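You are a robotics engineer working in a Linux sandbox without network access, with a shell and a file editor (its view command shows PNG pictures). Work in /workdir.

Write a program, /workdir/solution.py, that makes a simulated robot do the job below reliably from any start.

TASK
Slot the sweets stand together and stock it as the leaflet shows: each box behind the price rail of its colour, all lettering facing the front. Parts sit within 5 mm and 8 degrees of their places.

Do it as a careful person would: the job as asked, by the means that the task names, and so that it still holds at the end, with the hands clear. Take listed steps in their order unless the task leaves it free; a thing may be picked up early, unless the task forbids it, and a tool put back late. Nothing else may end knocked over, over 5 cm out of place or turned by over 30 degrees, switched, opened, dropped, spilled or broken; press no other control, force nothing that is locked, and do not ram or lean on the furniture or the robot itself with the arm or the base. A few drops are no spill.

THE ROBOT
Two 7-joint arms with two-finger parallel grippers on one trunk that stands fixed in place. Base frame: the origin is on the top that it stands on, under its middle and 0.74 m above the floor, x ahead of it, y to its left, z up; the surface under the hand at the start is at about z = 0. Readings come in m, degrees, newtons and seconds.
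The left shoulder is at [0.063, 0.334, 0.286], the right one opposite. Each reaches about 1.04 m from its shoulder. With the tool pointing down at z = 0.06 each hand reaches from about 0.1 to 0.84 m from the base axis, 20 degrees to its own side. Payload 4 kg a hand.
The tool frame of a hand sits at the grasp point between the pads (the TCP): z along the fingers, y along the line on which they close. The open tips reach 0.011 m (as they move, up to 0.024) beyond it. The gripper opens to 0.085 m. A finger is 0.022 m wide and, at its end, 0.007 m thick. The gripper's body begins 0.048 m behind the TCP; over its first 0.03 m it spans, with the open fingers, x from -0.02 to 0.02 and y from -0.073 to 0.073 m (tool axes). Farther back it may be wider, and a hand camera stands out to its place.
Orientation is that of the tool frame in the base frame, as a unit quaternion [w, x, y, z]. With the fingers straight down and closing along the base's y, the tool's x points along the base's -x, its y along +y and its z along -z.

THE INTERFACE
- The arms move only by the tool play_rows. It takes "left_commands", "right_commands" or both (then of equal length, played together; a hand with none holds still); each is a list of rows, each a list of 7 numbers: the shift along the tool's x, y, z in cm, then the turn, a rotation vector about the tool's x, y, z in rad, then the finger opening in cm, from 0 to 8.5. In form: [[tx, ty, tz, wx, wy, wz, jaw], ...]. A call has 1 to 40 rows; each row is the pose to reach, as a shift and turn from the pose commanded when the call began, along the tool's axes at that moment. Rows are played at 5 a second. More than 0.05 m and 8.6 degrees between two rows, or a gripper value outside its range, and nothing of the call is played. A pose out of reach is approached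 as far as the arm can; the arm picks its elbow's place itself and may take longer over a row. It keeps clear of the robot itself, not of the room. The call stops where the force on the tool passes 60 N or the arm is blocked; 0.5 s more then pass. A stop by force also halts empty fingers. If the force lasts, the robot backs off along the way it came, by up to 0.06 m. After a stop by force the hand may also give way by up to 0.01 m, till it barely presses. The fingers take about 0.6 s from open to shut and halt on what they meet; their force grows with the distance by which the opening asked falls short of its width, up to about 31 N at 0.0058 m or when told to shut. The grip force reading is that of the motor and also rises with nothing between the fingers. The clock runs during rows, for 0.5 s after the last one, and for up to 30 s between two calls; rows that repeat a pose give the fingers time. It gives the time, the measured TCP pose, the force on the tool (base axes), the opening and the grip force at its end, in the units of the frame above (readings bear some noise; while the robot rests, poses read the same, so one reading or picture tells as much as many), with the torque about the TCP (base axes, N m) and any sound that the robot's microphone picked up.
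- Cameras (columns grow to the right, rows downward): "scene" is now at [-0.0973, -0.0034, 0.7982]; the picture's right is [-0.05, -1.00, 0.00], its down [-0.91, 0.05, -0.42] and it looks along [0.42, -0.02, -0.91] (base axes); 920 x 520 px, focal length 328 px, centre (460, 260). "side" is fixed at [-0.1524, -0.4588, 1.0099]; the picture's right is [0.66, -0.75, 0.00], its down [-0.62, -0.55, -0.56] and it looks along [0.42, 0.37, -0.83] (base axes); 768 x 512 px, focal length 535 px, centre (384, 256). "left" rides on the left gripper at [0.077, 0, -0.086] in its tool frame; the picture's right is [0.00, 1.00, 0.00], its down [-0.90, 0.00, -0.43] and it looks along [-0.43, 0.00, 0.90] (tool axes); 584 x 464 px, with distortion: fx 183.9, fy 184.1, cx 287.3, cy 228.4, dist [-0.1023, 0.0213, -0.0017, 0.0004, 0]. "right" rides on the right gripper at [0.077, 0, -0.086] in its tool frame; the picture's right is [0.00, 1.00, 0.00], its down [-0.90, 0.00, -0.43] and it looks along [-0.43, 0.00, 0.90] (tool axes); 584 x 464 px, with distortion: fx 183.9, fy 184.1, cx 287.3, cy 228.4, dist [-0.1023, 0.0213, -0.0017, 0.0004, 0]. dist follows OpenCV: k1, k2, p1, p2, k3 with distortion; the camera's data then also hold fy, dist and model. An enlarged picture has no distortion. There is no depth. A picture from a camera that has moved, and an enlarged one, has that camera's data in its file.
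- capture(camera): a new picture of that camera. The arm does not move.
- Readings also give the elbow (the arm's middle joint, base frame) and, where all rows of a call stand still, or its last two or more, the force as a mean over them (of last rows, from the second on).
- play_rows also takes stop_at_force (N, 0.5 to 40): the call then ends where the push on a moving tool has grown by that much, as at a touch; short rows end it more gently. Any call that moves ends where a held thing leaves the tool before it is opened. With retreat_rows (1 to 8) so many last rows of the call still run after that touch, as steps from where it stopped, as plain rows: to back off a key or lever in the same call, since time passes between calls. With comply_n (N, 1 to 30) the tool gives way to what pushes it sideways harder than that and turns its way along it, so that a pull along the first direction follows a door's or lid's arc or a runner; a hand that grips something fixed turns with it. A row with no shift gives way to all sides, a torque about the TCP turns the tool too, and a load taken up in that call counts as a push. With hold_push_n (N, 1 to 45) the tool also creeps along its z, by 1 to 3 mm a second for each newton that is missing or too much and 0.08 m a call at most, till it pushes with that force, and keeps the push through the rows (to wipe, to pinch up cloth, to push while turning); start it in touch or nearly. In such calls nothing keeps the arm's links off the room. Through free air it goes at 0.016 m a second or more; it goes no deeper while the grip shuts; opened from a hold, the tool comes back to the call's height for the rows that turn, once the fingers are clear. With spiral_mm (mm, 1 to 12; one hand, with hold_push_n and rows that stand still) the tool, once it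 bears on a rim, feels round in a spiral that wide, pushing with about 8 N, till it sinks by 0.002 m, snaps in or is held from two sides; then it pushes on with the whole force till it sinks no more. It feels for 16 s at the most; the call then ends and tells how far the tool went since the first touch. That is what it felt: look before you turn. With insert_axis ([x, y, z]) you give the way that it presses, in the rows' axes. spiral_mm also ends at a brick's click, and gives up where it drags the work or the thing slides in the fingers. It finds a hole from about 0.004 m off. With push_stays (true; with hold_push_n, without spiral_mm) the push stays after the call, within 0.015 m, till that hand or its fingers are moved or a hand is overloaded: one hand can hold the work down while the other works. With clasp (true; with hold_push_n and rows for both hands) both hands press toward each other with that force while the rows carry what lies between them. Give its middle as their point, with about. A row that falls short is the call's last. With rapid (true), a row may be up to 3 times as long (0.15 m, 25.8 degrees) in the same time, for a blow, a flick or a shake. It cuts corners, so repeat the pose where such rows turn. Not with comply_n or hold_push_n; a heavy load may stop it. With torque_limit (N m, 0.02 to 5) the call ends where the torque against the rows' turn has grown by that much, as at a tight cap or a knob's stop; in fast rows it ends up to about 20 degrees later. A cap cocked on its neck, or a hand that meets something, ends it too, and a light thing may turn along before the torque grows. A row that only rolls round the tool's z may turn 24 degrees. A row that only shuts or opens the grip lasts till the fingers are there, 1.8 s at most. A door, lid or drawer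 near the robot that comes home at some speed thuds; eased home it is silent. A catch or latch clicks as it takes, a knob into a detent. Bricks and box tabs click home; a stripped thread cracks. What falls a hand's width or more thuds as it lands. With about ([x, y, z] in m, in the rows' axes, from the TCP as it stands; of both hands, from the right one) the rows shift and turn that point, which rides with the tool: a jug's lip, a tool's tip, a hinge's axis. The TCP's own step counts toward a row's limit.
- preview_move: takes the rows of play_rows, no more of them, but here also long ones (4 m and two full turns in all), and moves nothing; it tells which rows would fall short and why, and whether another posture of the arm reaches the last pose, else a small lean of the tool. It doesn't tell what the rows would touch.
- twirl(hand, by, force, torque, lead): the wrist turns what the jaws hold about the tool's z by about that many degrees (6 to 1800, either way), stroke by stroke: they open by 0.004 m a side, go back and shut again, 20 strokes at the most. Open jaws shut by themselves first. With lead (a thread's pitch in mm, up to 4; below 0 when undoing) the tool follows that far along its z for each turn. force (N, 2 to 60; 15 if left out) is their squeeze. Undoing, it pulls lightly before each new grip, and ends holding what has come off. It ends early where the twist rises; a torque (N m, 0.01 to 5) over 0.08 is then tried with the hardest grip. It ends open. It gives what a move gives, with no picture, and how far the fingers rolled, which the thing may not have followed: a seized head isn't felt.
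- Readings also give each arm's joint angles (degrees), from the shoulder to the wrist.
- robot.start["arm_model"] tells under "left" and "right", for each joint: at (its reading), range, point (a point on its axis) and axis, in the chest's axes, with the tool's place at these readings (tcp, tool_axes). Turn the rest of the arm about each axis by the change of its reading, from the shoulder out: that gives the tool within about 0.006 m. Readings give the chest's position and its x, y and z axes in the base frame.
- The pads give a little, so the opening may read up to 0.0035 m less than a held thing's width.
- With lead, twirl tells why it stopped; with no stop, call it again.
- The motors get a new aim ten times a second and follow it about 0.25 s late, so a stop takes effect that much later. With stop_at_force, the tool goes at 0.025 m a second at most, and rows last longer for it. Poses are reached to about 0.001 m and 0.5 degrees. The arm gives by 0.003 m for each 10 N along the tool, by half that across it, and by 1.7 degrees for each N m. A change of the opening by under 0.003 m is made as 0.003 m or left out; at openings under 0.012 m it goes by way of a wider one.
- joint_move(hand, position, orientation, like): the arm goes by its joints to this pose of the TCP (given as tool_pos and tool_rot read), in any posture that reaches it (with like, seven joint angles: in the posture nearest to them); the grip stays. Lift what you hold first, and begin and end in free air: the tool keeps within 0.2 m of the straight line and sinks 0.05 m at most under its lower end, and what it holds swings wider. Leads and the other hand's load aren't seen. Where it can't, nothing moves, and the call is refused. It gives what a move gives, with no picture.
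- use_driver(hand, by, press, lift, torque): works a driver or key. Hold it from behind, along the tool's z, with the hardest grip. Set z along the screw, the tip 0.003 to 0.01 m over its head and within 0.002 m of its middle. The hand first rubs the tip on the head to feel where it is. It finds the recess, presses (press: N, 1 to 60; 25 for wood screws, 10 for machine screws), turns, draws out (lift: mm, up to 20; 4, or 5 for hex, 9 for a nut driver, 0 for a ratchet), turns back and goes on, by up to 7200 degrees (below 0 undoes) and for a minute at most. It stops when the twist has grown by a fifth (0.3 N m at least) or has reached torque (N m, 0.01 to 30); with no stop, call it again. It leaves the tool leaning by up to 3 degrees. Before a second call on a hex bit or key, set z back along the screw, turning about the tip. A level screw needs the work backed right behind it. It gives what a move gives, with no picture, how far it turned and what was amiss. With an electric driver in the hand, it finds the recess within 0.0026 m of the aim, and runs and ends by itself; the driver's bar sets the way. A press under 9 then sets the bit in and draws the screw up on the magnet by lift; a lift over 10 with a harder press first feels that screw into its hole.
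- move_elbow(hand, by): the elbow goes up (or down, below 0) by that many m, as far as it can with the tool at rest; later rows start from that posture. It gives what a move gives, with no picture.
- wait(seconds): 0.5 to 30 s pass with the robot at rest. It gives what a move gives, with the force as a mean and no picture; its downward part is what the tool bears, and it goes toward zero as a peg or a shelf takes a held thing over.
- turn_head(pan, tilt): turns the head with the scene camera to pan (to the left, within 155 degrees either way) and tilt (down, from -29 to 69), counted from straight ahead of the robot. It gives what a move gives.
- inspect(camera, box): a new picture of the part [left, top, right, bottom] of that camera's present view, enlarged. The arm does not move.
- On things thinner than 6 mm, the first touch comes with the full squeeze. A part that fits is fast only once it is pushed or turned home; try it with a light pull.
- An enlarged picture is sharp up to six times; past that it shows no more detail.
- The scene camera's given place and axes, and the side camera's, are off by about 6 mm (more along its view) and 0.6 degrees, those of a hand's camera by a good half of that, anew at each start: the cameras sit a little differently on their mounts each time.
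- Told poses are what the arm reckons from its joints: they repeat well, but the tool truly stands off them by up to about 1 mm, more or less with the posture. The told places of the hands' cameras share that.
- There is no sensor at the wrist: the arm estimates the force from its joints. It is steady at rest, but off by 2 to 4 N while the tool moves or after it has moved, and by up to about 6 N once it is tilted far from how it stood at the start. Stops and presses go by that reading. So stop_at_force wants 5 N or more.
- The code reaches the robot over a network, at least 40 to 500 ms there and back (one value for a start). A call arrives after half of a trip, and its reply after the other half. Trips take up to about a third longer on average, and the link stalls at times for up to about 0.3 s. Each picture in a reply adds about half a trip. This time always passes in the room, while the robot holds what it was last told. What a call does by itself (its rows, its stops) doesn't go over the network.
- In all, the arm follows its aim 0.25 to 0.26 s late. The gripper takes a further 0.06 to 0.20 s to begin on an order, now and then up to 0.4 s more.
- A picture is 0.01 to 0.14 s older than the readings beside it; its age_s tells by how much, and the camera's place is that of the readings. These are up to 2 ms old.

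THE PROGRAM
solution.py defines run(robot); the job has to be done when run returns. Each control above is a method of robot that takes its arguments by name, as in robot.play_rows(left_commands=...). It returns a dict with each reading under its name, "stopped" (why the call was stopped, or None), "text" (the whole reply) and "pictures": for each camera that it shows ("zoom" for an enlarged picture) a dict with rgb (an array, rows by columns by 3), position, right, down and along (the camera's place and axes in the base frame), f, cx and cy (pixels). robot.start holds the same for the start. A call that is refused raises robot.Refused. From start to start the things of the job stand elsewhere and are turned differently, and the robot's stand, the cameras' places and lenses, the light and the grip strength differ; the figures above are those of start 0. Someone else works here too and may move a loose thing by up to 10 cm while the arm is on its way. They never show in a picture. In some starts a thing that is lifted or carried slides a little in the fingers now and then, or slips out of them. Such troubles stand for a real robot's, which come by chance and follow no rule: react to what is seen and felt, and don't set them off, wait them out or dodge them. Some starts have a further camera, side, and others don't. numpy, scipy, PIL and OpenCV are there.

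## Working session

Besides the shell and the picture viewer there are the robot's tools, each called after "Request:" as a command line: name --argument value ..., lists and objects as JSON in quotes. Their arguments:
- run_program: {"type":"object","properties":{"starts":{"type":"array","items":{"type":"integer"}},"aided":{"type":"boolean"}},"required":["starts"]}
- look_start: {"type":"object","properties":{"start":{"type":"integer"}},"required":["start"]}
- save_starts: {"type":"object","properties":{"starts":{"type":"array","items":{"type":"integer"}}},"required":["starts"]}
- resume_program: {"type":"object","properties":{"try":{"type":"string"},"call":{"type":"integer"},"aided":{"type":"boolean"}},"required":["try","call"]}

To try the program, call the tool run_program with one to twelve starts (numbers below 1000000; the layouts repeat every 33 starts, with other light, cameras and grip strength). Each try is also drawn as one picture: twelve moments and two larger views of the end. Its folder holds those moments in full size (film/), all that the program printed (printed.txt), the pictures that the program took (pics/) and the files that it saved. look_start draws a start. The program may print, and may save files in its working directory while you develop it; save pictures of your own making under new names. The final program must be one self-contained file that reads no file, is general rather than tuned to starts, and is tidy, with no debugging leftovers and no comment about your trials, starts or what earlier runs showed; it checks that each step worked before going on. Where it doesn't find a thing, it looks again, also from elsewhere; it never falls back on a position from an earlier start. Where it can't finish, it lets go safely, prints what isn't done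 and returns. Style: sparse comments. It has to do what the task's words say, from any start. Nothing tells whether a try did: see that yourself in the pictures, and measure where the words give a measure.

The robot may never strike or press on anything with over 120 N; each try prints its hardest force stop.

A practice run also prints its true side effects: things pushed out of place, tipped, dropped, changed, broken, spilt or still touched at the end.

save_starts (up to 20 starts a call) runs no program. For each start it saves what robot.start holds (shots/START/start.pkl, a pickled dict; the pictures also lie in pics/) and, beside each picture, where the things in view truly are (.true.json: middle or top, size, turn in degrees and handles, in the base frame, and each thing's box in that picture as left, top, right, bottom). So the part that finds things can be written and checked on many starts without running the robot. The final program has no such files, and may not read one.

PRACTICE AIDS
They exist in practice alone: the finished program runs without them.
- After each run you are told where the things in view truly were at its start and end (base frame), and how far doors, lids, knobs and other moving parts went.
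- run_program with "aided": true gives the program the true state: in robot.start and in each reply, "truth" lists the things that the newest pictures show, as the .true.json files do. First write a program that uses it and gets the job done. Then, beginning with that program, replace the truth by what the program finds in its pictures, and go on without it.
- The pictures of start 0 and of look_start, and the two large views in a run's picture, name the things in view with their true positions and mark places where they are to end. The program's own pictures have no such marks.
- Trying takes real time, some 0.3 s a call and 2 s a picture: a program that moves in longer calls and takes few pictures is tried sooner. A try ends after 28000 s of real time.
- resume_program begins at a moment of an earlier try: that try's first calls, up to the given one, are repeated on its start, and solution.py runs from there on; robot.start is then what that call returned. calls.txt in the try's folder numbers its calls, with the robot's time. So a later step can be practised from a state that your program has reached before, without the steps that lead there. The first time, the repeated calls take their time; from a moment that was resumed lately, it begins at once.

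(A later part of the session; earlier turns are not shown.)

```bash
cd /workdir && cat src/p5_job.py
```

```text
# ---------------------------------------------------------------- the job

RACK_TOP, RACK_PITCH = 16., 44.
RACK_LEVEL = Solid.of((-2000, 2000, -2000, 2000, 0, RACK_TOP))
KIT = [('header', 'yellow', 1), *[('rail', c, 1) for c in ROW_COLOURS], ('side', 'tan', 2), ('shelf', 'white', 3),
       *[('box', c, 3) for c in ROW_COLOURS]]
# Likely errors along and about a part's axes: where it lies, in the fingers, and on its seat.
LYING = {'side': (6, 5, 1, 1.5, .4, 2), 'shelf': (5, 6, 5, 3, 8, 2.5), 'header': (5, 8, 1, .4, 2, 2),
         'rail': (6, 10, 1, .4, 3, 2.5), 'box': (8, 8, .8, .3, .3, 8)}
PLAY = {'side': (.5, .4, 0, 1, 0, .15), 'shelf': (.5, .8, 0, 0, 0, .25), 'header': (.6, .8, 0, 0, 1.5, .3),
        'rail': (.4, .5, 0, 0, 3, .25), 'box': (.8, .8, 0, 0, 0, 1.5)}


def hand_eye(told, seen, rough):
    """The camera's offset and the base's pose that best explain the views of the base, and the worst misfit."""
    def errors(v):
        base = rough @ twist(v[6:])
        rows = [untwist(inv(base) @ A @ twist(v[:6]) @ B) / (.4, .4, .5, .1, .1, .08) for A, B in zip(told, seen)]
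        return np.r_[np.ravel(rows), v[:6] / (4, 4, 4, .5, .5, .5), base[2, 3] / .5, base[2, :2] / .001]

    v = np.zeros(12)
    for _ in range(4):
        e = errors(v)
        J = np.array([errors(v + d) - e for d in 1e-3 * np.eye(12)]).T / 1e-3
        v -= np.linalg.lstsq(J, e, rcond=None)[0]
    return twist(v[:6]), rough @ twist(v[6:]), abs(errors(v)[:-9]).max()


class Seat:
    """A place in the stand: it rests on supports, and the part enters it by depth."""

    def __init__(self, name, kind, colour, supports, spot, depth):
        self.name, self.kind, self.colour = name, kind, colour
        self.supports, self.spot, self.depth = supports, np.array(spot, float), depth
        self.part = None

    def goal(self):
        frames = [s.part.T for s in self.supports]
        if len(frames) == 1:
            return frames[0] @ shift(*self.spot)
        left, right = (apply(T, self.spot + (0, 0, self.depth)) for T in frames)
        y = unit(left - right)
        x = unit(np.cross(y, Z))
        return pose((left + right) / 2, np.array([x, y, np.cross(x, y)]).T) @ shift(z=-self.depth)

    def goals(self):
        leans = (0, 2.5, 4, 5) if self.kind == 'rail' else (0,)
        return [(self.goal() @ turn(Z, a), leans) for a in ((0, 180) if self.kind == 'box' else (0,))]

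    def nearest(self, T):
        return min((goal for goal, _ in self.goals()), key=lambda goal: apart(goal, T)[1])

    def error(self, T):
        return untwist(inv(self.nearest(T)) @ T)

    def spare(self):
        """By how much two supports stand too far apart."""
        if len(self.supports) == 1:
            return 0.
        left, right = (apply(s.part.T, self.spot + (0, 0, self.depth)) for s in self.supports)
        return norm(left - right) - 2 * SIDE_Y


def leaflet(base):
    """The seats in the order of the leaflet's steps."""
    foot = Seat('base', 'base', 'yellow', [], (0, 0, 0), 0)
    foot.part = base
    sides = [Seat(f'{name} side', 'side', 'tan', [foot], (0, y, BASE_TOP - SLOT_DEPTH), SLOT_DEPTH)
             for name, y in zip(HANDS, (SIDE_Y, -SIDE_Y))]
    shelves = [Seat(f'{name} shelf', 'shelf', 'white', sides, (x, 0, z), TAB_HEIGHT)
               for name, x, z in zip(('lowest', 'middle', 'top'), STEP_X, STEP_Z)]
    header = Seat('header', 'header', 'yellow', sides, (POST_X, 0, HEADER_FOOT), 15.)
    rows = list(zip(ROW_COLOURS, shelves))[::-1]
    rails = [Seat(f'{colour} rail', 'rail', colour, [shelf], (GROOVE_X, 0, SHELF_TOP - GROOVE_DEPTH), GROOVE_DEPTH)
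             for colour, shelf in rows]
    boxes = [Seat(f'{name} {colour} box', 'box', colour, [shelf], (POCKET_X, y, SHELF_TOP - POCKET_DEPTH), POCKET_DEPTH)
             for colour, shelf in rows for name, y in (('left', POCKET_PITCH), ('middle', 0), ('right', -POCKET_PITCH))]
    return sides + shelves + [header] + rails + boxes


def patch(centre, x, y, z=(0, 60)):
    return np.array(list(itertools.product((-x, 0, x), (-y, 0, y), z))) + (*centre[:2], 0)


class Bench:
    """What is known of the things on the table, and the means to get about and to look for them."""

    def __init__(self, robot):
        self.body = Body(robot)
        self.base = self.rack = None
        self.parts, self.seats = [], []
        self.clutter = np.zeros((0, 3))
        self.vacated = []
        self.backdrop, self.right_limit = Solid.of(), -np.inf

    # ------------------------------------------------------------ what is known

    def stand(self):
        return [self.base] + [p for p in self.parts if p.seat]

    def steady(self):
        return [p for p in self.stand() if p.kind in ('base', 'shelf')]

    def level(self):
        """Sets right what cannot change: the base lies flat and each part rests on its supports."""
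        fix = flat(*self.base.T[:2, 3], 0, heading(self.base.T)) @ inv(self.base.T)
        errors = {seat: seat.error(seat.part.T) for seat in self.seats if seat.part}
        for part in self.stand():
            part.T = fix @ part.T
        for seat, error in errors.items():
            seat.part.T = seat.nearest(seat.part.T) @ twist(error * np.greater(PLAY[seat.kind], 0))

    def outlines(self, views, parts):
        return [Outline(view, part, self.scenery(part)) for view in views for part in parts]

    def loose(self):
        held = [arm.held for arm in self.body.arms]
        return [p for p in self.parts if not p.seat and p not in held]

    def scenery(self, *without):
        solids = [p.solid() for p in [self.base] + self.parts if p not in without]
        if self.rack is not None:
            solids.append(Solid.of((-155, 101, -126, 126, 0, RACK_TOP)).at(self.rack))
        return Solid.join(solids)

    def fence(self):
        """Behind the work stand the leaflet, a carton and the wall: room that the arms keep out of."""
        x, y = self.base.T[:2, 3]

        def behind(kind, least, gap):
            return max([x + least] + [p.solid().corners()[:, 0].max() + gap for p in self.loose() if p.kind == kind])
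        board = Solid.of((0, 150, 130, 640, 0, 320)).at(shift(behind('shelf', 50, 28), y, 0) @ turn(Y, 18))
        self.backdrop = Solid.join([board, Solid.of((behind('side', 125, 56), x + 370, y - 520, y - 240, 0, 135),
                                                    (x + 350, x + 500, y - 900, y + 900, 0, 1200))])
        self.right_limit = min(y - 625, -440)

    def room(self, arm, *without, other=None):
        mate = self.body.other(arm)
        q = mate.q if other is None else other
        T = mate.kin.forward(q)[0]
        solids = [MAST_PLATE, self.backdrop, hand_solid(mate.width).at(T)]
        if mate.held:
            solids.append(mate.held.shape.solid.at(T @ mate.grip))
        if self.base:
            solids.append(self.scenery(arm.held, mate.held, *without))
        return Room(Solid.join(solids), np.vstack([MAST, mate.kin.spheres(q)[0]]), self.clutter, self.right_limit)

    # ------------------------------------------------------------ getting about

    def go(self, arm, q):
        body, room = self.body, self.room(arm)
        for _ in range(4):
            if abs(arm.q - q).max() < 22 and sum(apart(arm.T, arm.kin.forward(q)[0][0])) < 4:
                return
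            rise, postures, sink = route(arm, room, q)
            if rise and not body.move(arm, shift(z=rise) @ arm.aim, 30):
                raise Setback('the way up is blocked')
            rows, fit = glide(arm, room, postures)
            note('route', arm.name, rise, len(postures), sink, np.round(q), 'rows %d' % len(rows) if fit else 'joints')  #D
            try:
                while postures and not fit:
                    body.swing(arm, postures[0])
                    postures.pop(0)
            except Refusal:
                rows = glide(arm, room, postures)[0]
                body.play(arm, rows[:len(rows) // 2 + 2])
                continue
            if fit and not body.play(arm, rows) or sink and not body.move(arm, shift(z=-sink) @ arm.aim, 25):
                raise Setback(f'the way of the {arm.name} arm is blocked')
            return
        raise Setback(f'the {arm.name} arm does not get there')

    def rest(self, arm, lean=25):
        self.go(arm, arm.rest(lean))

    def viewpoint(self, arm, P, distance, aside=0., roll=None):
        """A posture from which the arm's camera shows the points P."""
        target, room = P.mean(0), self.room(arm)
        out = unit((target - arm.kin.points[1]) * (1, 1, 0))
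        hand, options = hand_solid(arm.width), []
        for i, lean in enumerate((.15, .45, .8, -.3, -.7)):
            z = unit(lean * out + aside * np.cross(Z, out) - Z)
            x = unit(np.cross(np.cross(z, out), z))
            for a in range(0, 360, 30):
                T = pose(target - distance * z, np.array([x, np.cross(z, x), z]).T) @ turn(Z, a) @ shift(-60, 0, 86)
                eye = (T @ self.body.mounts[arm.name])[:3, 3]
                for q in arm.kin.postures(T)[:3]:
                    if arm.kin.margin(q)[0] > 10 and sweep_gaps(arm, room, q[None]).min() > 28:
                        blocked = np.mean(spheres_hide(np.vstack([room.spheres, arm.kin.spheres(q)[0]]), eye, P)
                                          | hand.at(T).hides(eye, P))
                        wish = travel(arm.q, q) + (0 if roll is None else abs(q[6] - roll) / 15)
                        options.append((i + 12 * blocked + abs(q[2]) / 40 + wish, q))
            if options and min(o[0] for o in options) < i + 5:
                break
        if not options:
            raise Setback(f'the {arm.name} hand has no view of that place')
        return min(options, key=lambda o: o[0])[1]

    def peer(self, arm, P, distance, **wishes):
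        self.rest(self.body.other(arm))
        self.go(arm, self.viewpoint(arm, P, distance, **wishes))
        return self.body.look(arm.name, P)

    # ------------------------------------------------------------ finding things

    def find_base(self):
        body = self.body
        for name in ('scene', *HANDS):
            view = body.look(name, patch((380, 0), 260, 480))
            found = detect(view, 'base', 'yellow', (50, 800, -600, 600), Solid.of(), None, 2)
            keep('base', view, [r[0] for r in found], found)  #D
            for part, share, amount in sorted(found, key=lambda r: -r[2]):
                if share > .5 and amount > 70:
                    return part
        raise Setback('the base is not in sight')

    def fit(self, views, parts, freedom, spread, enough=.75, blurs=(2., 1.2, .7), reaches=(2., 1.2, .8)):
        """Refines a freedom; where the parts then agree poorly, searches the spread for something better."""
        refine(self.outlines(views, parts), [freedom], reaches)
        result = agreement(self.outlines(views, parts))
        if result[0] < enough:
            poses, v = [member.T for member in freedom.members], freedom.v.copy()
            search(self.outlines(views, parts), freedom, spread, blurs)
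            found, freedom.v = freedom.v, np.zeros(6)
            refine(self.outlines(views, parts), [freedom], reaches)
            freedom.v += found
            better = agreement(self.outlines(views, parts))
            if better[0] > result[0] + .05 and better[1] > 12:
                return better
            for member, T in zip(freedom.members, poses):
                member.T = T
            freedom.v = v
        return result

    def register(self, view, spread):
        """Corrects a view's pose by the stand."""
        parts, before = self.steady(), self.base.T
        result = self.fit([view], parts, Freedom(parts, spread, before), spread)
        back = before @ inv(self.base.T)
        for member in parts + [view]:
            member.T = back @ member.T
        return result

    def anchor(self, view):
        """Follows the stand in a view from the head, which stays put; tells whether the stand is found."""
        self.level()
        before, eye = self.base.T, view.T
        share, amount = self.register(view, (4, 4, 3, .2, .2, .5))
        for reach in (15, 40, 110, 110, 110):
            if share < .55:
                view.T = eye
                spread = (reach, reach, 0, 0, 0, 5 + reach / 4)
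                blurs = (2 + reach / 20, 1.5 + reach / 40, 2, 1)
                self.fit([view], self.steady(), Freedom(self.stand(), spread, self.base.T), spread, .55, blurs)
                share, amount = self.register(view, (3, 3, 3, .2, .2, .5))
        found = share > .55 and amount > 30
        T = eye @ inv(view.T) @ self.base.T
        T = flat(*T[:2, 3], 0, heading(T))
        moved, turned = apart(before, T)
        note('  anchor', np.round((share, amount, moved, turned), 2))  #D
        fix = (T if found and (moved > 2.5 or turned > .6) else before) @ inv(self.base.T)
        for member in self.stand() + [view]:
            member.T = fix @ member.T
        return found

    def calibrate(self, arm):
        """Finds how the hand's camera sits, from three views of the base that agree."""
        stations = ((.3, 85), (0, 0), (-.3, -85))[::int(np.sign(arm.q[6] or 1))]
        told, seen, rough = [], [], self.base.T
        for aside, roll in stations + stations[::-1][1:] + stations[1:] + stations[:2]:
            x, y = rough[:2, 3]
            view = self.peer(arm, apply(rough, patch((0, 0), 135, 145, (0, BASE_TOP))), 310, aside=aside, roll=roll)
            for base, share, amount in detect(view, 'base', 'yellow', (x - 250, x + 250, y - 250, y + 250),
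                                              Solid.of(), None, 1):
                keep('calibration', view, [base], (share, amount))  #D
                if share > .62 and amount > 80:
                    told, seen, rough = told[-2:] + [view.told], seen[-2:] + [inv(view.T) @ base.T], base.T
            if len(seen) == 3:
                offset, T, misfit = hand_eye(told, seen, rough)
                note('calibration', arm.name, untwist(offset), untwist(T), round(misfit, 1))  #D
                if misfit < 4:
                    self.body.cameras[arm.name].offset, self.base.T = offset, T
                    return
        raise Setback(f'the {arm.name} camera does not show the base well')

    def sightings(self, view, kind, colour, count):
        x, y = self.base.T[:2, 3]
        known = [self.base] + self.parts
        scenery = Solid.join([p.solid() for p in known] + [RACK_LEVEL] * (kind in ('header', 'rail', 'side')))
        if kind == 'side':
            slots = () if self.rack is None else (self.rack @ shift(RACK_PITCH * i, 0, 6) for i in (1, 2))
            return [settle(kind, colour, T @ turn(Z, a), view, scenery) for T in slots for a in (-90, 90)]
        ignored = Solid.join(p.solid() for p in known if p.colour == colour or (p.kind, colour) == ('header', 'red'))
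        return detect(view, kind, colour, (-160, x + 150, y - 640, y + 640), scenery, ignored, count + 1)

    def take_stock(self, views):
        """Adds the parts that the views show and that are not known yet; tells which kinds are still lacking."""
        lacking = []
        had = len(self.parts)  #D
        for kind, colour, count in KIT:
            count -= sum((p.kind, p.colour) == (kind, colour) for p in self.parts)
            found = [(amount * share ** 2 * min(view.scale(part.centre()), 1.2), part)
                     for view in (views if count else ())
                     for part, share, amount in self.sightings(view, kind, colour, count)
                     if share > .5 and amount > .12 * len(part.shape.points)]
            for merit, part in sorted(found, key=lambda r: -r[0]):
                if count and part.solid().gap(Solid.join(p.solid() for p in [self.base] + self.parts)) > -3.:
                    self.parts.append(part)
                    note('found', part, np.round(untwist(part.T), 1), round(merit))  #D
                    count -= 1
                    if kind == 'header' and self.rack is None:
                        self.rack = flat(*part.T[:2, 3], 0, heading(part.T))
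            lacking += [(kind, colour)] * count
        for v in views * (len(self.parts) != had or bool(lacking)): keep('stock', v, self.parts, lacking, self)  #D
        return lacking

    def stand_view(self):
        return self.body.look('scene', apply(self.base.T, patch((0, 0), 150, 160, (0, 120))))

    def scene_views(self):
        for arm in self.body.arms:
            self.rest(arm)
        x, y = self.base.T[:2, 3]
        return [self.body.look('scene', patch((x - 150, y + side * 260), 300, 400)) for side in (1, -1)]

    def calibrate_head(self):
        for arm in self.body.arms:
            self.rest(arm)
        view = self.stand_view()
        for _ in range(3):
            share, amount = self.register(view, (14, 14, 14, .6, .6, 1.5))
            note('scene', share, amount, untwist(inv(view.told) @ view.T))  #D
            if share > .6:
                self.body.cameras['scene'].offset = inv(view.told) @ view.T
                return
        raise Setback('the head camera does not show the base well')

    def overview(self, dx, dy, size=230):
        x, y = self.base.T[:2, 3] + (dx, dy)
        arms = sorted(self.body.arms, key=lambda arm: norm(arm.kin.points[1][:2] - (x, y)))
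        for arm in arms:
            try:
                return [self.peer(arm, patch((x, y), size, size), 1.9 * size)]
            except Setback:
                continue
        return []

    def hunt(self):
        """Looks from place after place for the parts that are lacking."""
        for spot in (None, (-150, 330), (-150, -330), (-230, 0), (-340, 440), (-340, -440), (60, 330), (60, -330), (190, 0)):
            if not self.review(self.overview(*spot) if spot else self.scene_views()):
                return

    def survey(self):
        body = self.body
        for arm in sorted(body.arms, key=lambda a: -a.T[2, 3]):
            self.rest(arm)
        body.face_table()
        self.base = self.find_base()
        self.seats = leaflet(self.base)
        self.fence()
        views = []
        for arm, side in zip(body.arms, (1, -1)):
            self.calibrate(arm)
            x, y = self.base.T[:2, 3]
            views.append(self.peer(arm, patch((x - 150, y + side * 330), 200, 260), 450))
        self.level()
        self.calibrate_head()
        if self.take_stock(self.scene_views() + views):
            self.hunt()
        self.fence()
        self.clutter = np.vstack([self.timber(view) for view in views])

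    def track(self, part, view):
        before = part.T
        share, amount = locate(part, view, self.scenery(part), LYING[part.kind])
        note('  track', part, np.round((share, amount), 2), untwist(inv(before) @ part.T))  #D
        if share < .5:
            part.T = before
        return share >= .5

    def in_view(self, part, view):
        """The share of the part's edge points that the view should show."""
        return len(Outline(view, part, self.scenery(part)).points) / len(part.shape.points)

    def review(self, views, parts=None):
        """Follows loose parts in the views, forgets those that are gone, and looks for what is lacking."""
        for part in self.loose() if parts is None else parts:
            shown = sorted((v for v in views if self.in_view(part, v) > .25), key=lambda v: -v.scale(part.centre()))
            if shown and not any(self.track(part, view) for view in shown):
                self.parts.remove(part)
        return self.take_stock(views)

    def timber(self, view):
        """Points of the wooden frame that the shelves lie on."""
        shelves = Solid.join(p.solid() for p in self.loose() if p.kind == 'shelf')
        if not len(shelves.c):
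            return np.zeros((0, 3))
        (x0, y0, _), (x1, y1, _) = shelves.corners().min(0) - 40, shelves.corners().max(0) + 40
        wood = view.from_above(view.tone('tan') * view.open_mask(self.scenery()), 11, (x0, x1, y0, y1), 3.) > .22
        i, j = np.nonzero(cv2.morphologyEx(np.uint8(wood), cv2.MORPH_OPEN, np.ones((2, 2), np.uint8), anchor=(0, 0)))
        P = np.c_[x0 + 3. * i, y0 + 3. * j, np.full(len(i), 9.)]
        return P[shelves.distance(P).min(0) < 40]
```

```bash
cd /workdir && cat src/p6_job.py src/p9_run.py src/dev.py build.py
```

```text
# ---------------------------------------------------------------- the job

# For each long part: the axis along which it lies, and how far from the middle its two ends enter.
ENDS = {'side': (X, 102.), 'rail': (Y, 85.), 'shelf': (Y, SIDE_Y), 'header': (Y, SIDE_Y), 'box': (Y, 20.)}
LEAD = 7.
DITHER = (0, 0, .8, -.8, 0, 1.5, -1.5, 0)


class Job(Bench):

    # ------------------------------------------------------------ choosing what to do

    def cheapest(self, parts, goals, banned=(), leans=(25, 55)):
        arms = self.body.arms
        tolls = {arm: 3. * (self.body.other(arm).T[2, 3] < 500) for arm in arms}
        for lean in leans:
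            plans = [best_plan(part, goals, {a: self.room(a, part, other=self.body.other(a).rest(lean)) for a in arms},
                               tolls, banned) for part in parts]
            if any(plans):
                plan = min(filter(None, plans), key=lambda p: p.cost)
                plan.rest = lean
                return plan
        return None

    def free_spots(self, part):
        """Poses on the table where the part would stand well clear of everything."""
        x, y = self.base.T[:2, 3]
        spots = [T for kind, T in self.vacated if kind == part.kind]
        spots += sorted((flat(px, y + dy, 0, 0) for px in np.arange(130, x + 31, 30) for dy in np.arange(-480, 481, 30)),
                        key=lambda T: norm(T[:2, 3] - (250, 0)))
        others = Solid.join([self.scenery(part), self.backdrop, MAST_PLATE, Solid.of((x - 135, x + 125, y - 135, y + 135, 0, 200))])
        posts = np.vstack([MAST[:5]] + [arm.kin.spheres(arm.q)[0, :5] for arm in self.body.arms])
        frames = Solid.join(SHAPES[kind].solid.at(T) for kind, T in self.vacated if kind == 'shelf')
        taken = []
        for T in spots:
            solid = part.shape.solid.at(T)
            if solid.gap(others) > 22 and solid.gap_to_spheres(posts) > 60 \
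                    and all(apart(T, other)[0] > 50 for other in taken) \
                    and (T[2, 3] > 2 or solid.distance(self.clutter).min(initial=99) > 25 and solid.gap(frames) > 10):
                taken.append(T)
                yield T

    def aside(self, part, seat, banned):
        """A plan that sets the part down on the table; with a seat, so that it can be taken from there to that."""
        lying = part.T
        for T in itertools.islice(self.free_spots(part), 8):
            goals = [(T @ turn(Z, a), (0,)) for a in ((0, 180) if T[2, 3] < 2 else (0,))]
            plan = self.cheapest([part], goals, banned)
            if plan:
                part.T = plan.goal
                onward = seat is None or self.cheapest([part], seat.goals())
                part.T = lying
                if onward:
                    plan.final = False
                    return plan
        return None

    def plan(self, seat, banned):
        way = SHAPES[seat.kind].solid.at([shift(z=h) @ seat.goal() for h in (0, 15, 30)])
        parts = [p for p in self.loose() if (p.kind, p.colour) == (seat.kind, seat.colour)]
        blocking = [p for p in self.loose() if p.solid().gap(way) < 1]
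        if not parts:
            raise Setback(f'no {seat.colour} {seat.kind} is in sight')
        if blocking:
            parts = blocking[:1]
        fitting = [p for p in parts if (p.kind, p.colour) == (seat.kind, seat.colour)]
        plan = self.cheapest(fitting, seat.goals(), banned)
        if plan:
            return plan
        neighbours = [p for p in self.loose() if p not in parts and p.solid().gap(Solid.join(q.solid() for q in parts)) < 38]
        for part in parts + neighbours:
            plan = part.kind in ('box', 'shelf') and self.aside(part, seat if part in fitting else None, banned)
            if plan:
                return plan
        raise Setback(f'there is no way to bring a {seat.colour} {seat.kind} to its place')

    # ------------------------------------------------------------ taking a part

    def shown(self, name, P):
        """Those of the points that the robot doesn't hide from the camera."""
        hands, arms = self.body.blockers()
        eye = self.body.camera_pose(name)[:3, 3]
        seen = ~(hands.hides(eye, P) | spheres_hide(arms, eye, P))
        return P[seen] if seen.sum() > 3 else P

    def examine(self, arm, part, spot):
        """Measures a part under the hand, and its neighbours; tells whether it is still there."""
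        body = self.body
        near = [p for p in self.loose() if p is not part and p.solid().gap(part.solid(), 70.) < 70]
        view = body.look(arm.name, self.shown(arm.name, np.vstack([apply(part.T, part.shape.points), patch(spot, 70, 70)])))
        found = self.track(part, view)
        gone = [p for p in near if self.in_view(p, view) > .25 and not self.track(p, view)]
        keep('pick', view, [part] + near, None, self)  #D
        if not found:
            self.parts.remove(part)
        if gone or not found:
            if self.review([body.look(arm.name, patch(spot, 220, 220))], gone):
                self.hunt()
                return False
        return found

    def fetch(self, seat):
        body, banned = self.body, set()
        for _ in range(8):
            plan = self.plan(seat, banned)
            arm, part, grasp = plan.arm, plan.part, plan.grasp
            note('plan', seat.name, arm.name, 'cost %.1f' % plan.cost, 'at', np.round(untwist(part.T)), 'G', np.round(grasp.G[:3, 3]), np.round(grasp.G[:3, 2], 2), np.round(grasp.G[:3, 0], 1), plan.opening, plan.lean, plan.rest, '' if plan.final else 'ASIDE %s' % untwist(plan.goal))  #D
            self.rest(body.other(arm), plan.rest)
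            body.set_jaw(arm, plan.opening)
            self.go(arm, plan.pick)
            expected = part.T
            if not self.examine(arm, part, (part.T @ grasp.G)[:3, 3]):
                continue
            moved, turned = apart(expected, part.T)
            if moved > 20 or turned > 15 or pick_gap(self.room(arm, part), part, grasp, plan.opening) < 1.5:
                continue
            if not body.reaches(arm, part.T @ grasp.G):
                note('  out of reach')  #D
                banned.add((arm, grasp))
                continue
            self.take(arm, part, grasp)
            return plan
        raise Setback(f'there is no hold on a {seat.colour} {seat.kind}')

    def grip(self, arm, part, grasp):
        self.body.set_jaw(arm, grasp.width - 3.2 if part.kind == 'box' else 0)
        return -2.5 < arm.width - grasp.width < 2

    def take(self, arm, part, grasp):
        body, T, up, opening = self.body, part.T @ grasp.G, upward(part), arm.jaw
        body.move(arm, pose(48 * up) @ T)
        for _ in range(2):
            if body.move(arm, T, 5., stop_at_force=9) or (arm.T - T)[:3, 3] @ up < 3:
                break
        else:
            body.move(arm, pose(HOVER * up) @ T)
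            raise Setback(f'the fingers met something on their way to the {part}')
        if not self.grip(arm, part, grasp):
            note('  width', arm.width)  #D
            body.set_jaw(arm, opening)
            body.move(arm, pose(HOVER * up) @ T)
            raise Setback(f'the fingers did not close on the {part}')
        note('  gripped', round(arm.width, 1), arm.force, untwist(inv(T) @ arm.T))  #D
        self.vacated.append((part.kind, part.T))
        arm.held, arm.held_width, arm.grasp = part, arm.width, grasp
        arm.grip = twist(untwist(inv(arm.T) @ T) * (1, 0, 1, 0, 1, 0)) @ inv(grasp.G)
        body.play(arm, [pose(h * up) @ arm.aim for h in (3, 9, 18, 32, 48, HOVER)])

    def let_go(self, arm):
        """Opens a little first, so that a thin part that is flicked falls back upright."""
        body, grasp, part = self.body, arm.grasp, arm.held
        arm.held = None
        if part.kind == 'side':
            body.play(arm, [arm.aim] * 4, jaw=12.5)
        body.set_jaw(arm, grasp.release)
        body.play(arm, [shift(z=h) @ arm.aim for h in (6, 18, 38, HOVER)])

    def set_down(self, arm, goal, posture):
        T = goal @ inv(arm.grip)
        self.go(arm, arm.kin.solve(shift(z=HOVER) @ T, posture)[0][0])
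        self.body.move(arm, shift(z=25) @ T, 20)
        self.body.move(arm, shift(z=-2) @ T, 4, stop_at_force=7)
        part = arm.held
        self.let_go(arm)
        part.T = goal

    # ------------------------------------------------------------ measuring at the stand

    def witness(self, arm, P):
        """A second view of the points, from the head or else from the other hand."""
        scenery = self.scenery(arm.held).grown(-1)
        hands, arms = self.body.blockers()

        def worth(name):
            T = self.body.camera_pose(name)
            inside = unit(apply(inv(T), P))[:, 2] > .65
            return np.mean(inside & ~Solid.join([hands, scenery]).hides(T[:3, 3], P) & ~spheres_hide(arms, T[:3, 3], P))
        view, mate = self.stand_view(), self.body.other(arm).name
        views = [view] if self.anchor(view) else []
        if (not views or worth('scene') < .5 * worth(mate)) and worth(mate) > .15:
            view = self.body.look(mate, np.vstack([P, self.base.solid().corners()]))
            share, amount = self.register(view, (4, 4, 4, .3, .3, .4))
            note('  witness', mate, np.round((worth(mate), worth('scene'), share, amount), 2))  #D
            views += [view] * bool(share > .55 and amount > 30)
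        return views

    def sight(self, arm, seat, part):
        """Measures the part, held or let go, together with the stand; gives the share of its outline that is found."""
        self.level()
        own = apply(part.T, part.shape.points)
        around = apply(seat.goal(), part.shape.solid.grown(14).corners())
        near = np.vstack([apply(s.part.T, s.part.shape.points) for s in seat.supports])
        view = self.body.look(arm.name, self.shown(arm.name, np.vstack([own, around, near])))
        hidden = near[~view.shows(near, Solid.of())]
        subject = hidden if len(seat.supports) == 2 and arm.held and len(hidden) else own
        others = []
        for second in (part.kind != 'box', True):
            if second and not others:
                others = self.witness(arm, subject)
            whole = Freedom(self.stand() + others + [part] * (not arm.held and not part.seat),
                            (2, 2, 1.5, .15, .15, .3), self.base.T)
            share = self.fit([view], self.steady(), whole, (4, 4, 2.5, .2, .2, .6), .7, (1.5, .8))[0]
            if share > .5 or others:
                break
        if share < .5 and not others:
            raise Setback('the stand is not where it was')
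        views = [view] + others
        freedoms = [whole] + [Freedom([v], (3, 3, 3, .2, .2, .2)) for v in others]
        firm = [p for p in self.stand() if p.kind in ('base', 'side', 'shelf') and p is not part]
        for p in firm[1:]:
            freedoms.append(Freedom([p], np.add(PLAY[p.kind], (0, 0, .15, .05, .05, 0))))
            if p.kind == 'side' and len(seat.supports) == 2:
                self.fit(views, [p], freedoms[-1], (0, 0, 0, 4.5, 0, 0), .8, (1.5, .9, .5), ())
                freedoms[-1].v[:] = 0
        if arm.held:
            play = Freedom([part], (3, .4, 3, .2, 2.5, .2), arm.T @ shift(z=12))
            self.fit(views, [part], play, (4, 1, 5, .4, 3, .4), .9, (1.5, .9, .5), (1.5, 1.))
            self.fit(views, [part], play, (14, 1, 24, .4, 14, .4), .7, (1.5, .9, .5), (1.5, 1.))
        else:
            play = Freedom([part], np.add(PLAY[part.kind], (.6, .6, .6, .6, .6, .3)))
            self.fit(views, [part], play, 2 * play.sigma + (0, 0, seat.depth, 2, 2, 0), .8, (1.5, .9, .5), (1.5, 1.))
        found = play.v.copy()  #D
        play.v *= .3
        for reaches in ((1.5, 1.), (.7, .5)):
            refine(self.outlines(views, firm + [part]), freedoms + [play], reaches)
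        if arm.held:
            arm.grip = inv(arm.T) @ part.T
        note('  sight whole', whole.v, 'play', play.v + .7 * found, 'leans', np.array([p.seat.error(p.T)[3] for p in firm if p.kind == 'side']), 'spare %.1f' % seat.spare(), 'error', seat.error(part.T))  #D
        for v in views: keep('sight', v, firm + [part], (*agreement(self.outlines([v], [part])), *agreement(self.outlines([v], firm))), self)  #D
        return agreement(self.outlines(views, [part]))[0]

    # ------------------------------------------------------------ putting a part in its place

    def align(self, arm, target, point):
        """Brings a point of the held part over its target by the arm's readings, coming from above each time."""
        for _ in range(3):
            off = apply(target, point) - apply(arm.held.T, point)
            note('    align', off)  #D
            if abs(off[1]) < .45 and abs(off[0]) < .8:
                return
            aim = pose(off * (.8, .8, 0)) @ arm.aim
            self.body.play(arm, [shift(z=h) @ aim for h in (2, 2, 1, 0)])

    def offer(self, arm, seat, lean, dither):
        """Lowers the part into its seat, one end ahead of the other; tells how high it has stayed."""
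        body, part = self.body, arm.held
        goal = seat.nearest(part.T)
        axis, half = ENDS[part.kind]
        on_tabs, hand = len(seat.supports) == 2, inv(arm.grip)
        axis = axis * (np.sign(hand[:3, 0 if on_tabs else 3] @ axis) or 1)
        across = np.cross(Z, axis)
        slope = 0 if part.kind == 'box' else np.degrees(LEAD / 2 / half)

        def at(height, slide=0., tilt=0., aside=0.):
            end = pose(half * axis)
            return (goal @ pose(slide * axis + aside * across + height * Z) @ turn(Y, -lean)
                    @ end @ turn(across, tilt) @ inv(end))
        first, second = (seat.spare() / 2, dither - seat.spare() / 2) if on_tabs else (-2., 1.) if slope else (0., 0.)
        entry = at(seat.depth + 3, first, slope)
        above = shift(z=max(0., (part.T - entry)[2, 3])) @ entry
        body.play(arm, body.line(arm.aim, above @ hand, 20) + body.line(above @ hand, shift(z=3) @ entry @ hand, 15)
                  + [shift(z=h) @ entry @ hand for h in (1.5, 0)])
        if on_tabs:
            self.align(arm, entry, half * axis)
        trim = pose((arm.aim - entry @ hand)[:3, 3] * (on_tabs, on_tabs, 0))
        heights = np.linspace(seat.depth + 2, seat.depth - LEAD / 2, 6 if on_tabs else 13)
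        sway = (0 if on_tabs else 1.) * np.exp(.5j * np.pi * np.arange(len(heights)))
        sway[-1] = 0
        body.play(arm, [trim @ at(h, first + s.real * (not slope), slope, s.imag + dither * (not on_tabs)) @ hand
                        for h, s in zip(heights, sway)])
        lag = (arm.T - arm.aim)[2, 3]
        note('    entered', seat.error(part.T), 'lag %.1f' % lag, arm.force)  #D
        if lag > 2 and arm.force[2] > 5:
            return seat.depth
        way = [at(heights[-1], second, slope)] * 2 + [at(heights[-1] - k * .3, second, slope * (1 - k / 5)) for k in range(1, 6)]
        way = (way if slope else []) + [at(h, 0) for h in np.arange(heights[-1] - 3, 0, -2.)] + [at(-.8)]
        if not body.play(arm, [trim @ T @ hand for T in way], stop_at_force=12) \
                and 2 < seat.error(part.T)[2] < seat.depth - 5:
            body.move(arm, trim @ at(-.8) @ hand, 1.5, stop_at_force=16)
        note('    pushed', seat.error(part.T), arm.force)  #D
        return seat.error(part.T)[2]

    def straighten(self, arm, seat, part, held_at):
        """Takes a leaning side between the fingers once more."""
        for _ in range(3):
            if abs(seat.error(part.T)[3]) < 1.2:
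                return
            self.body.set_jaw(arm, 36)
            self.body.move(arm, shift(z=2) @ held_at, 5, stop_at_force=8)
            self.grip(arm, part, arm.grasp)
            arm.held, arm.grip = part, inv(held_at) @ seat.goal()
            self.let_go(arm)
            part.T = seat.goal()
            self.sight(arm, seat, part)

    def place(self, seat, plan):
        body, arm, part = self.body, plan.arm, plan.part
        hover = plan.goal @ shift(-18 * (part.kind == 'shelf'), 0, HOVER) @ turn(Y, -plan.lean) @ inv(arm.grip)
        self.go(arm, arm.kin.solve(hover, plan.place)[0][0])
        for dither in DITHER:
            self.sight(arm, seat, part)
            high = self.offer(arm, seat, plan.lean, dither)
            if high < 2.2:
                break
            body.move(arm, shift(z=seat.depth + 16 - seat.error(part.T)[2]) @ arm.aim, 8)
        else:
            raise Setback(f'the {seat.name} does not go in')
        held_at = arm.aim
        self.let_go(arm)
        part.T = seat.nearest(part.T)
        share = self.sight(arm, seat, part)
        if part.kind == 'side':
            self.straighten(arm, seat, part, held_at)
        error = seat.error(part.T)
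        note('PLACED', seat.name, seat.error(part.T), round(share, 2))  #D
        if share < .3 or max(*abs(error[:2]), error[2]) > 3.5 or abs(error[3:]).max() > 7:
            raise Setback(f'the {seat.name} does not sit in its place')
        part.seat, seat.part = seat, part

    # ------------------------------------------------------------ the whole job

    def recover(self, setback):
        if isinstance(setback, Dropped):
            self.parts.remove(setback.part)
            keep('dropped', self.body.look(setback.arm.name, patch(setback.arm.T[:3, 3], 250, 250)), [], untwist(setback.arm.T))  #D
        for arm in self.body.arms:
            if arm.held:
                kind, T = self.vacated[-1]
                self.set_down(arm, T, arm.q)
        if isinstance(setback, Dropped) or len(self.parts) < len(self.seats):
            self.hunt()

    def fill(self, seat):
        for _ in range(4):
            try:
                plan = self.fetch(seat)
                if plan.final:
                    return self.place(seat, plan)
                self.set_down(plan.arm, plan.goal, plan.place)
            except Setback as setback:
                note('SETBACK', setback)  #D
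                self.recover(setback)
        raise Setback(f'the {seat.name} is not in its place')
def run(robot):
    job = Job(robot)
    job.survey()
    for seat in job.seats:
        if not seat.part:
            job.fill(seat)
    for arm in job.body.arms:
        job.rest(arm)
import pickle, time, traceback, sys, base64, zlib, io
np.set_printoptions(suppress=True, precision=2, linewidth=220)
_LOG = open('log.txt', 'w'); _N = [0, 0, 0.]; _T0 = time.time()
def note(*a):
    print('[%d %.0fs %.0fs]' % (_N[0], _N[2], time.time() - _T0), *a, file=_LOG, flush=True)
def keep(tag, view, parts, info=None, job=None):
    im = np.clip(view.rgb[..., ::-1] * 105, 0, 255).astype(np.uint8)
    for p in parts:
        o = Outline(view, p, job.scenery(p) if job else Solid.of())
        if not len(o.points): continue
        off, clear = o.match(1.); near = (abs(off) < max(1., .7 * view.scale(p.centre()))) & (clear > .25)
        for uv, k in zip(view.project(o.world()), near):
            cv2.circle(im, tuple(np.int32(uv * 16)), 16, (255, 255, 0) if k else (255, 0, 255), -1, cv2.LINE_AA, 4)
    _N[1] += 1
    cv2.imwrite('k%03d_%03d_%s.jpg' % (_N[1], _N[0], tag.replace(' ', '_')), im)
    if isinstance(info, list) and info and isinstance(info[0], tuple) and isinstance(info[0][0], Part): info = [np.round(r[1:], 2) for r in info]
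    note('keep', _N[1], tag, np.round(info, 2) if isinstance(info, tuple) else info)
class _Rec:
    def __init__(s, robot):
        s.r = robot; s.start = robot.start; s.Refused = robot.Refused; s.f = open('replies.pkl', 'wb'); s.dump('start', {}, s.start)
    def dump(s, name, k, r):
        r = dict(r)
        if 'pictures' in r: r['pictures'] = {c: {a: b for a, b in p.items() if a != 'rgb'} for c, p in r['pictures'].items()}
        pickle.dump((name, k, r), s.f); s.f.flush()
    def __getattr__(s, name):
        def f(**k):
            try: r = getattr(s.r, name)(**k)
            except s.Refused as e:
                note('REFUSED', name, e); s.dump(name, k, {'refused': str(e)}); raise
            _N[0] += 1; _N[2] = r.get('t', _N[2]); s.dump(name, k, r)
            if r.get('stopped'): note('  stop:', name, r['stopped'][:150])
            t = r.get('text', '')
            if 'sound' in t or 'heard' in t: note('  text:', [l for l in t.splitlines() if 'sound' in l or 'heard' in l])
            return r
        return f
_run = run
def run(robot):
    try: _run(_Rec(robot))
    except BaseException:
        note(traceback.format_exc()); print(traceback.format_exc()[-600:])
    note('end'); print('sim %.0f s, real %.0f s, cpu %.0f' % (_N[2], time.time() - _T0, time.process_time()))
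import sys,re,glob
def source(dev=True):
    s='\n\n'.join(open(f).read() for f in sorted(glob.glob('/workdir/src/p*.py')))
    if not dev: s=''.join(l for l in s.splitlines(True) if not l.rstrip().endswith('#D'))
    return s
if __name__=='__main__':
    mode=sys.argv[1] if len(sys.argv)>1 else 'dev'
    if mode=='final': open('/workdir/solution.py','w').write(source(False))
    else:
        open('/workdir/sol.py','w').write(source()+'\n\ndef note(*a): pass\ndef keep(*a,**k): pass\n')
        if mode!='lib': open('/workdir/solution.py','w').write(source()+'\n\n'+open('/workdir/src/dev.py').read()+(open(sys.argv[2]).read() if len(sys.argv)>2 else ''))
```

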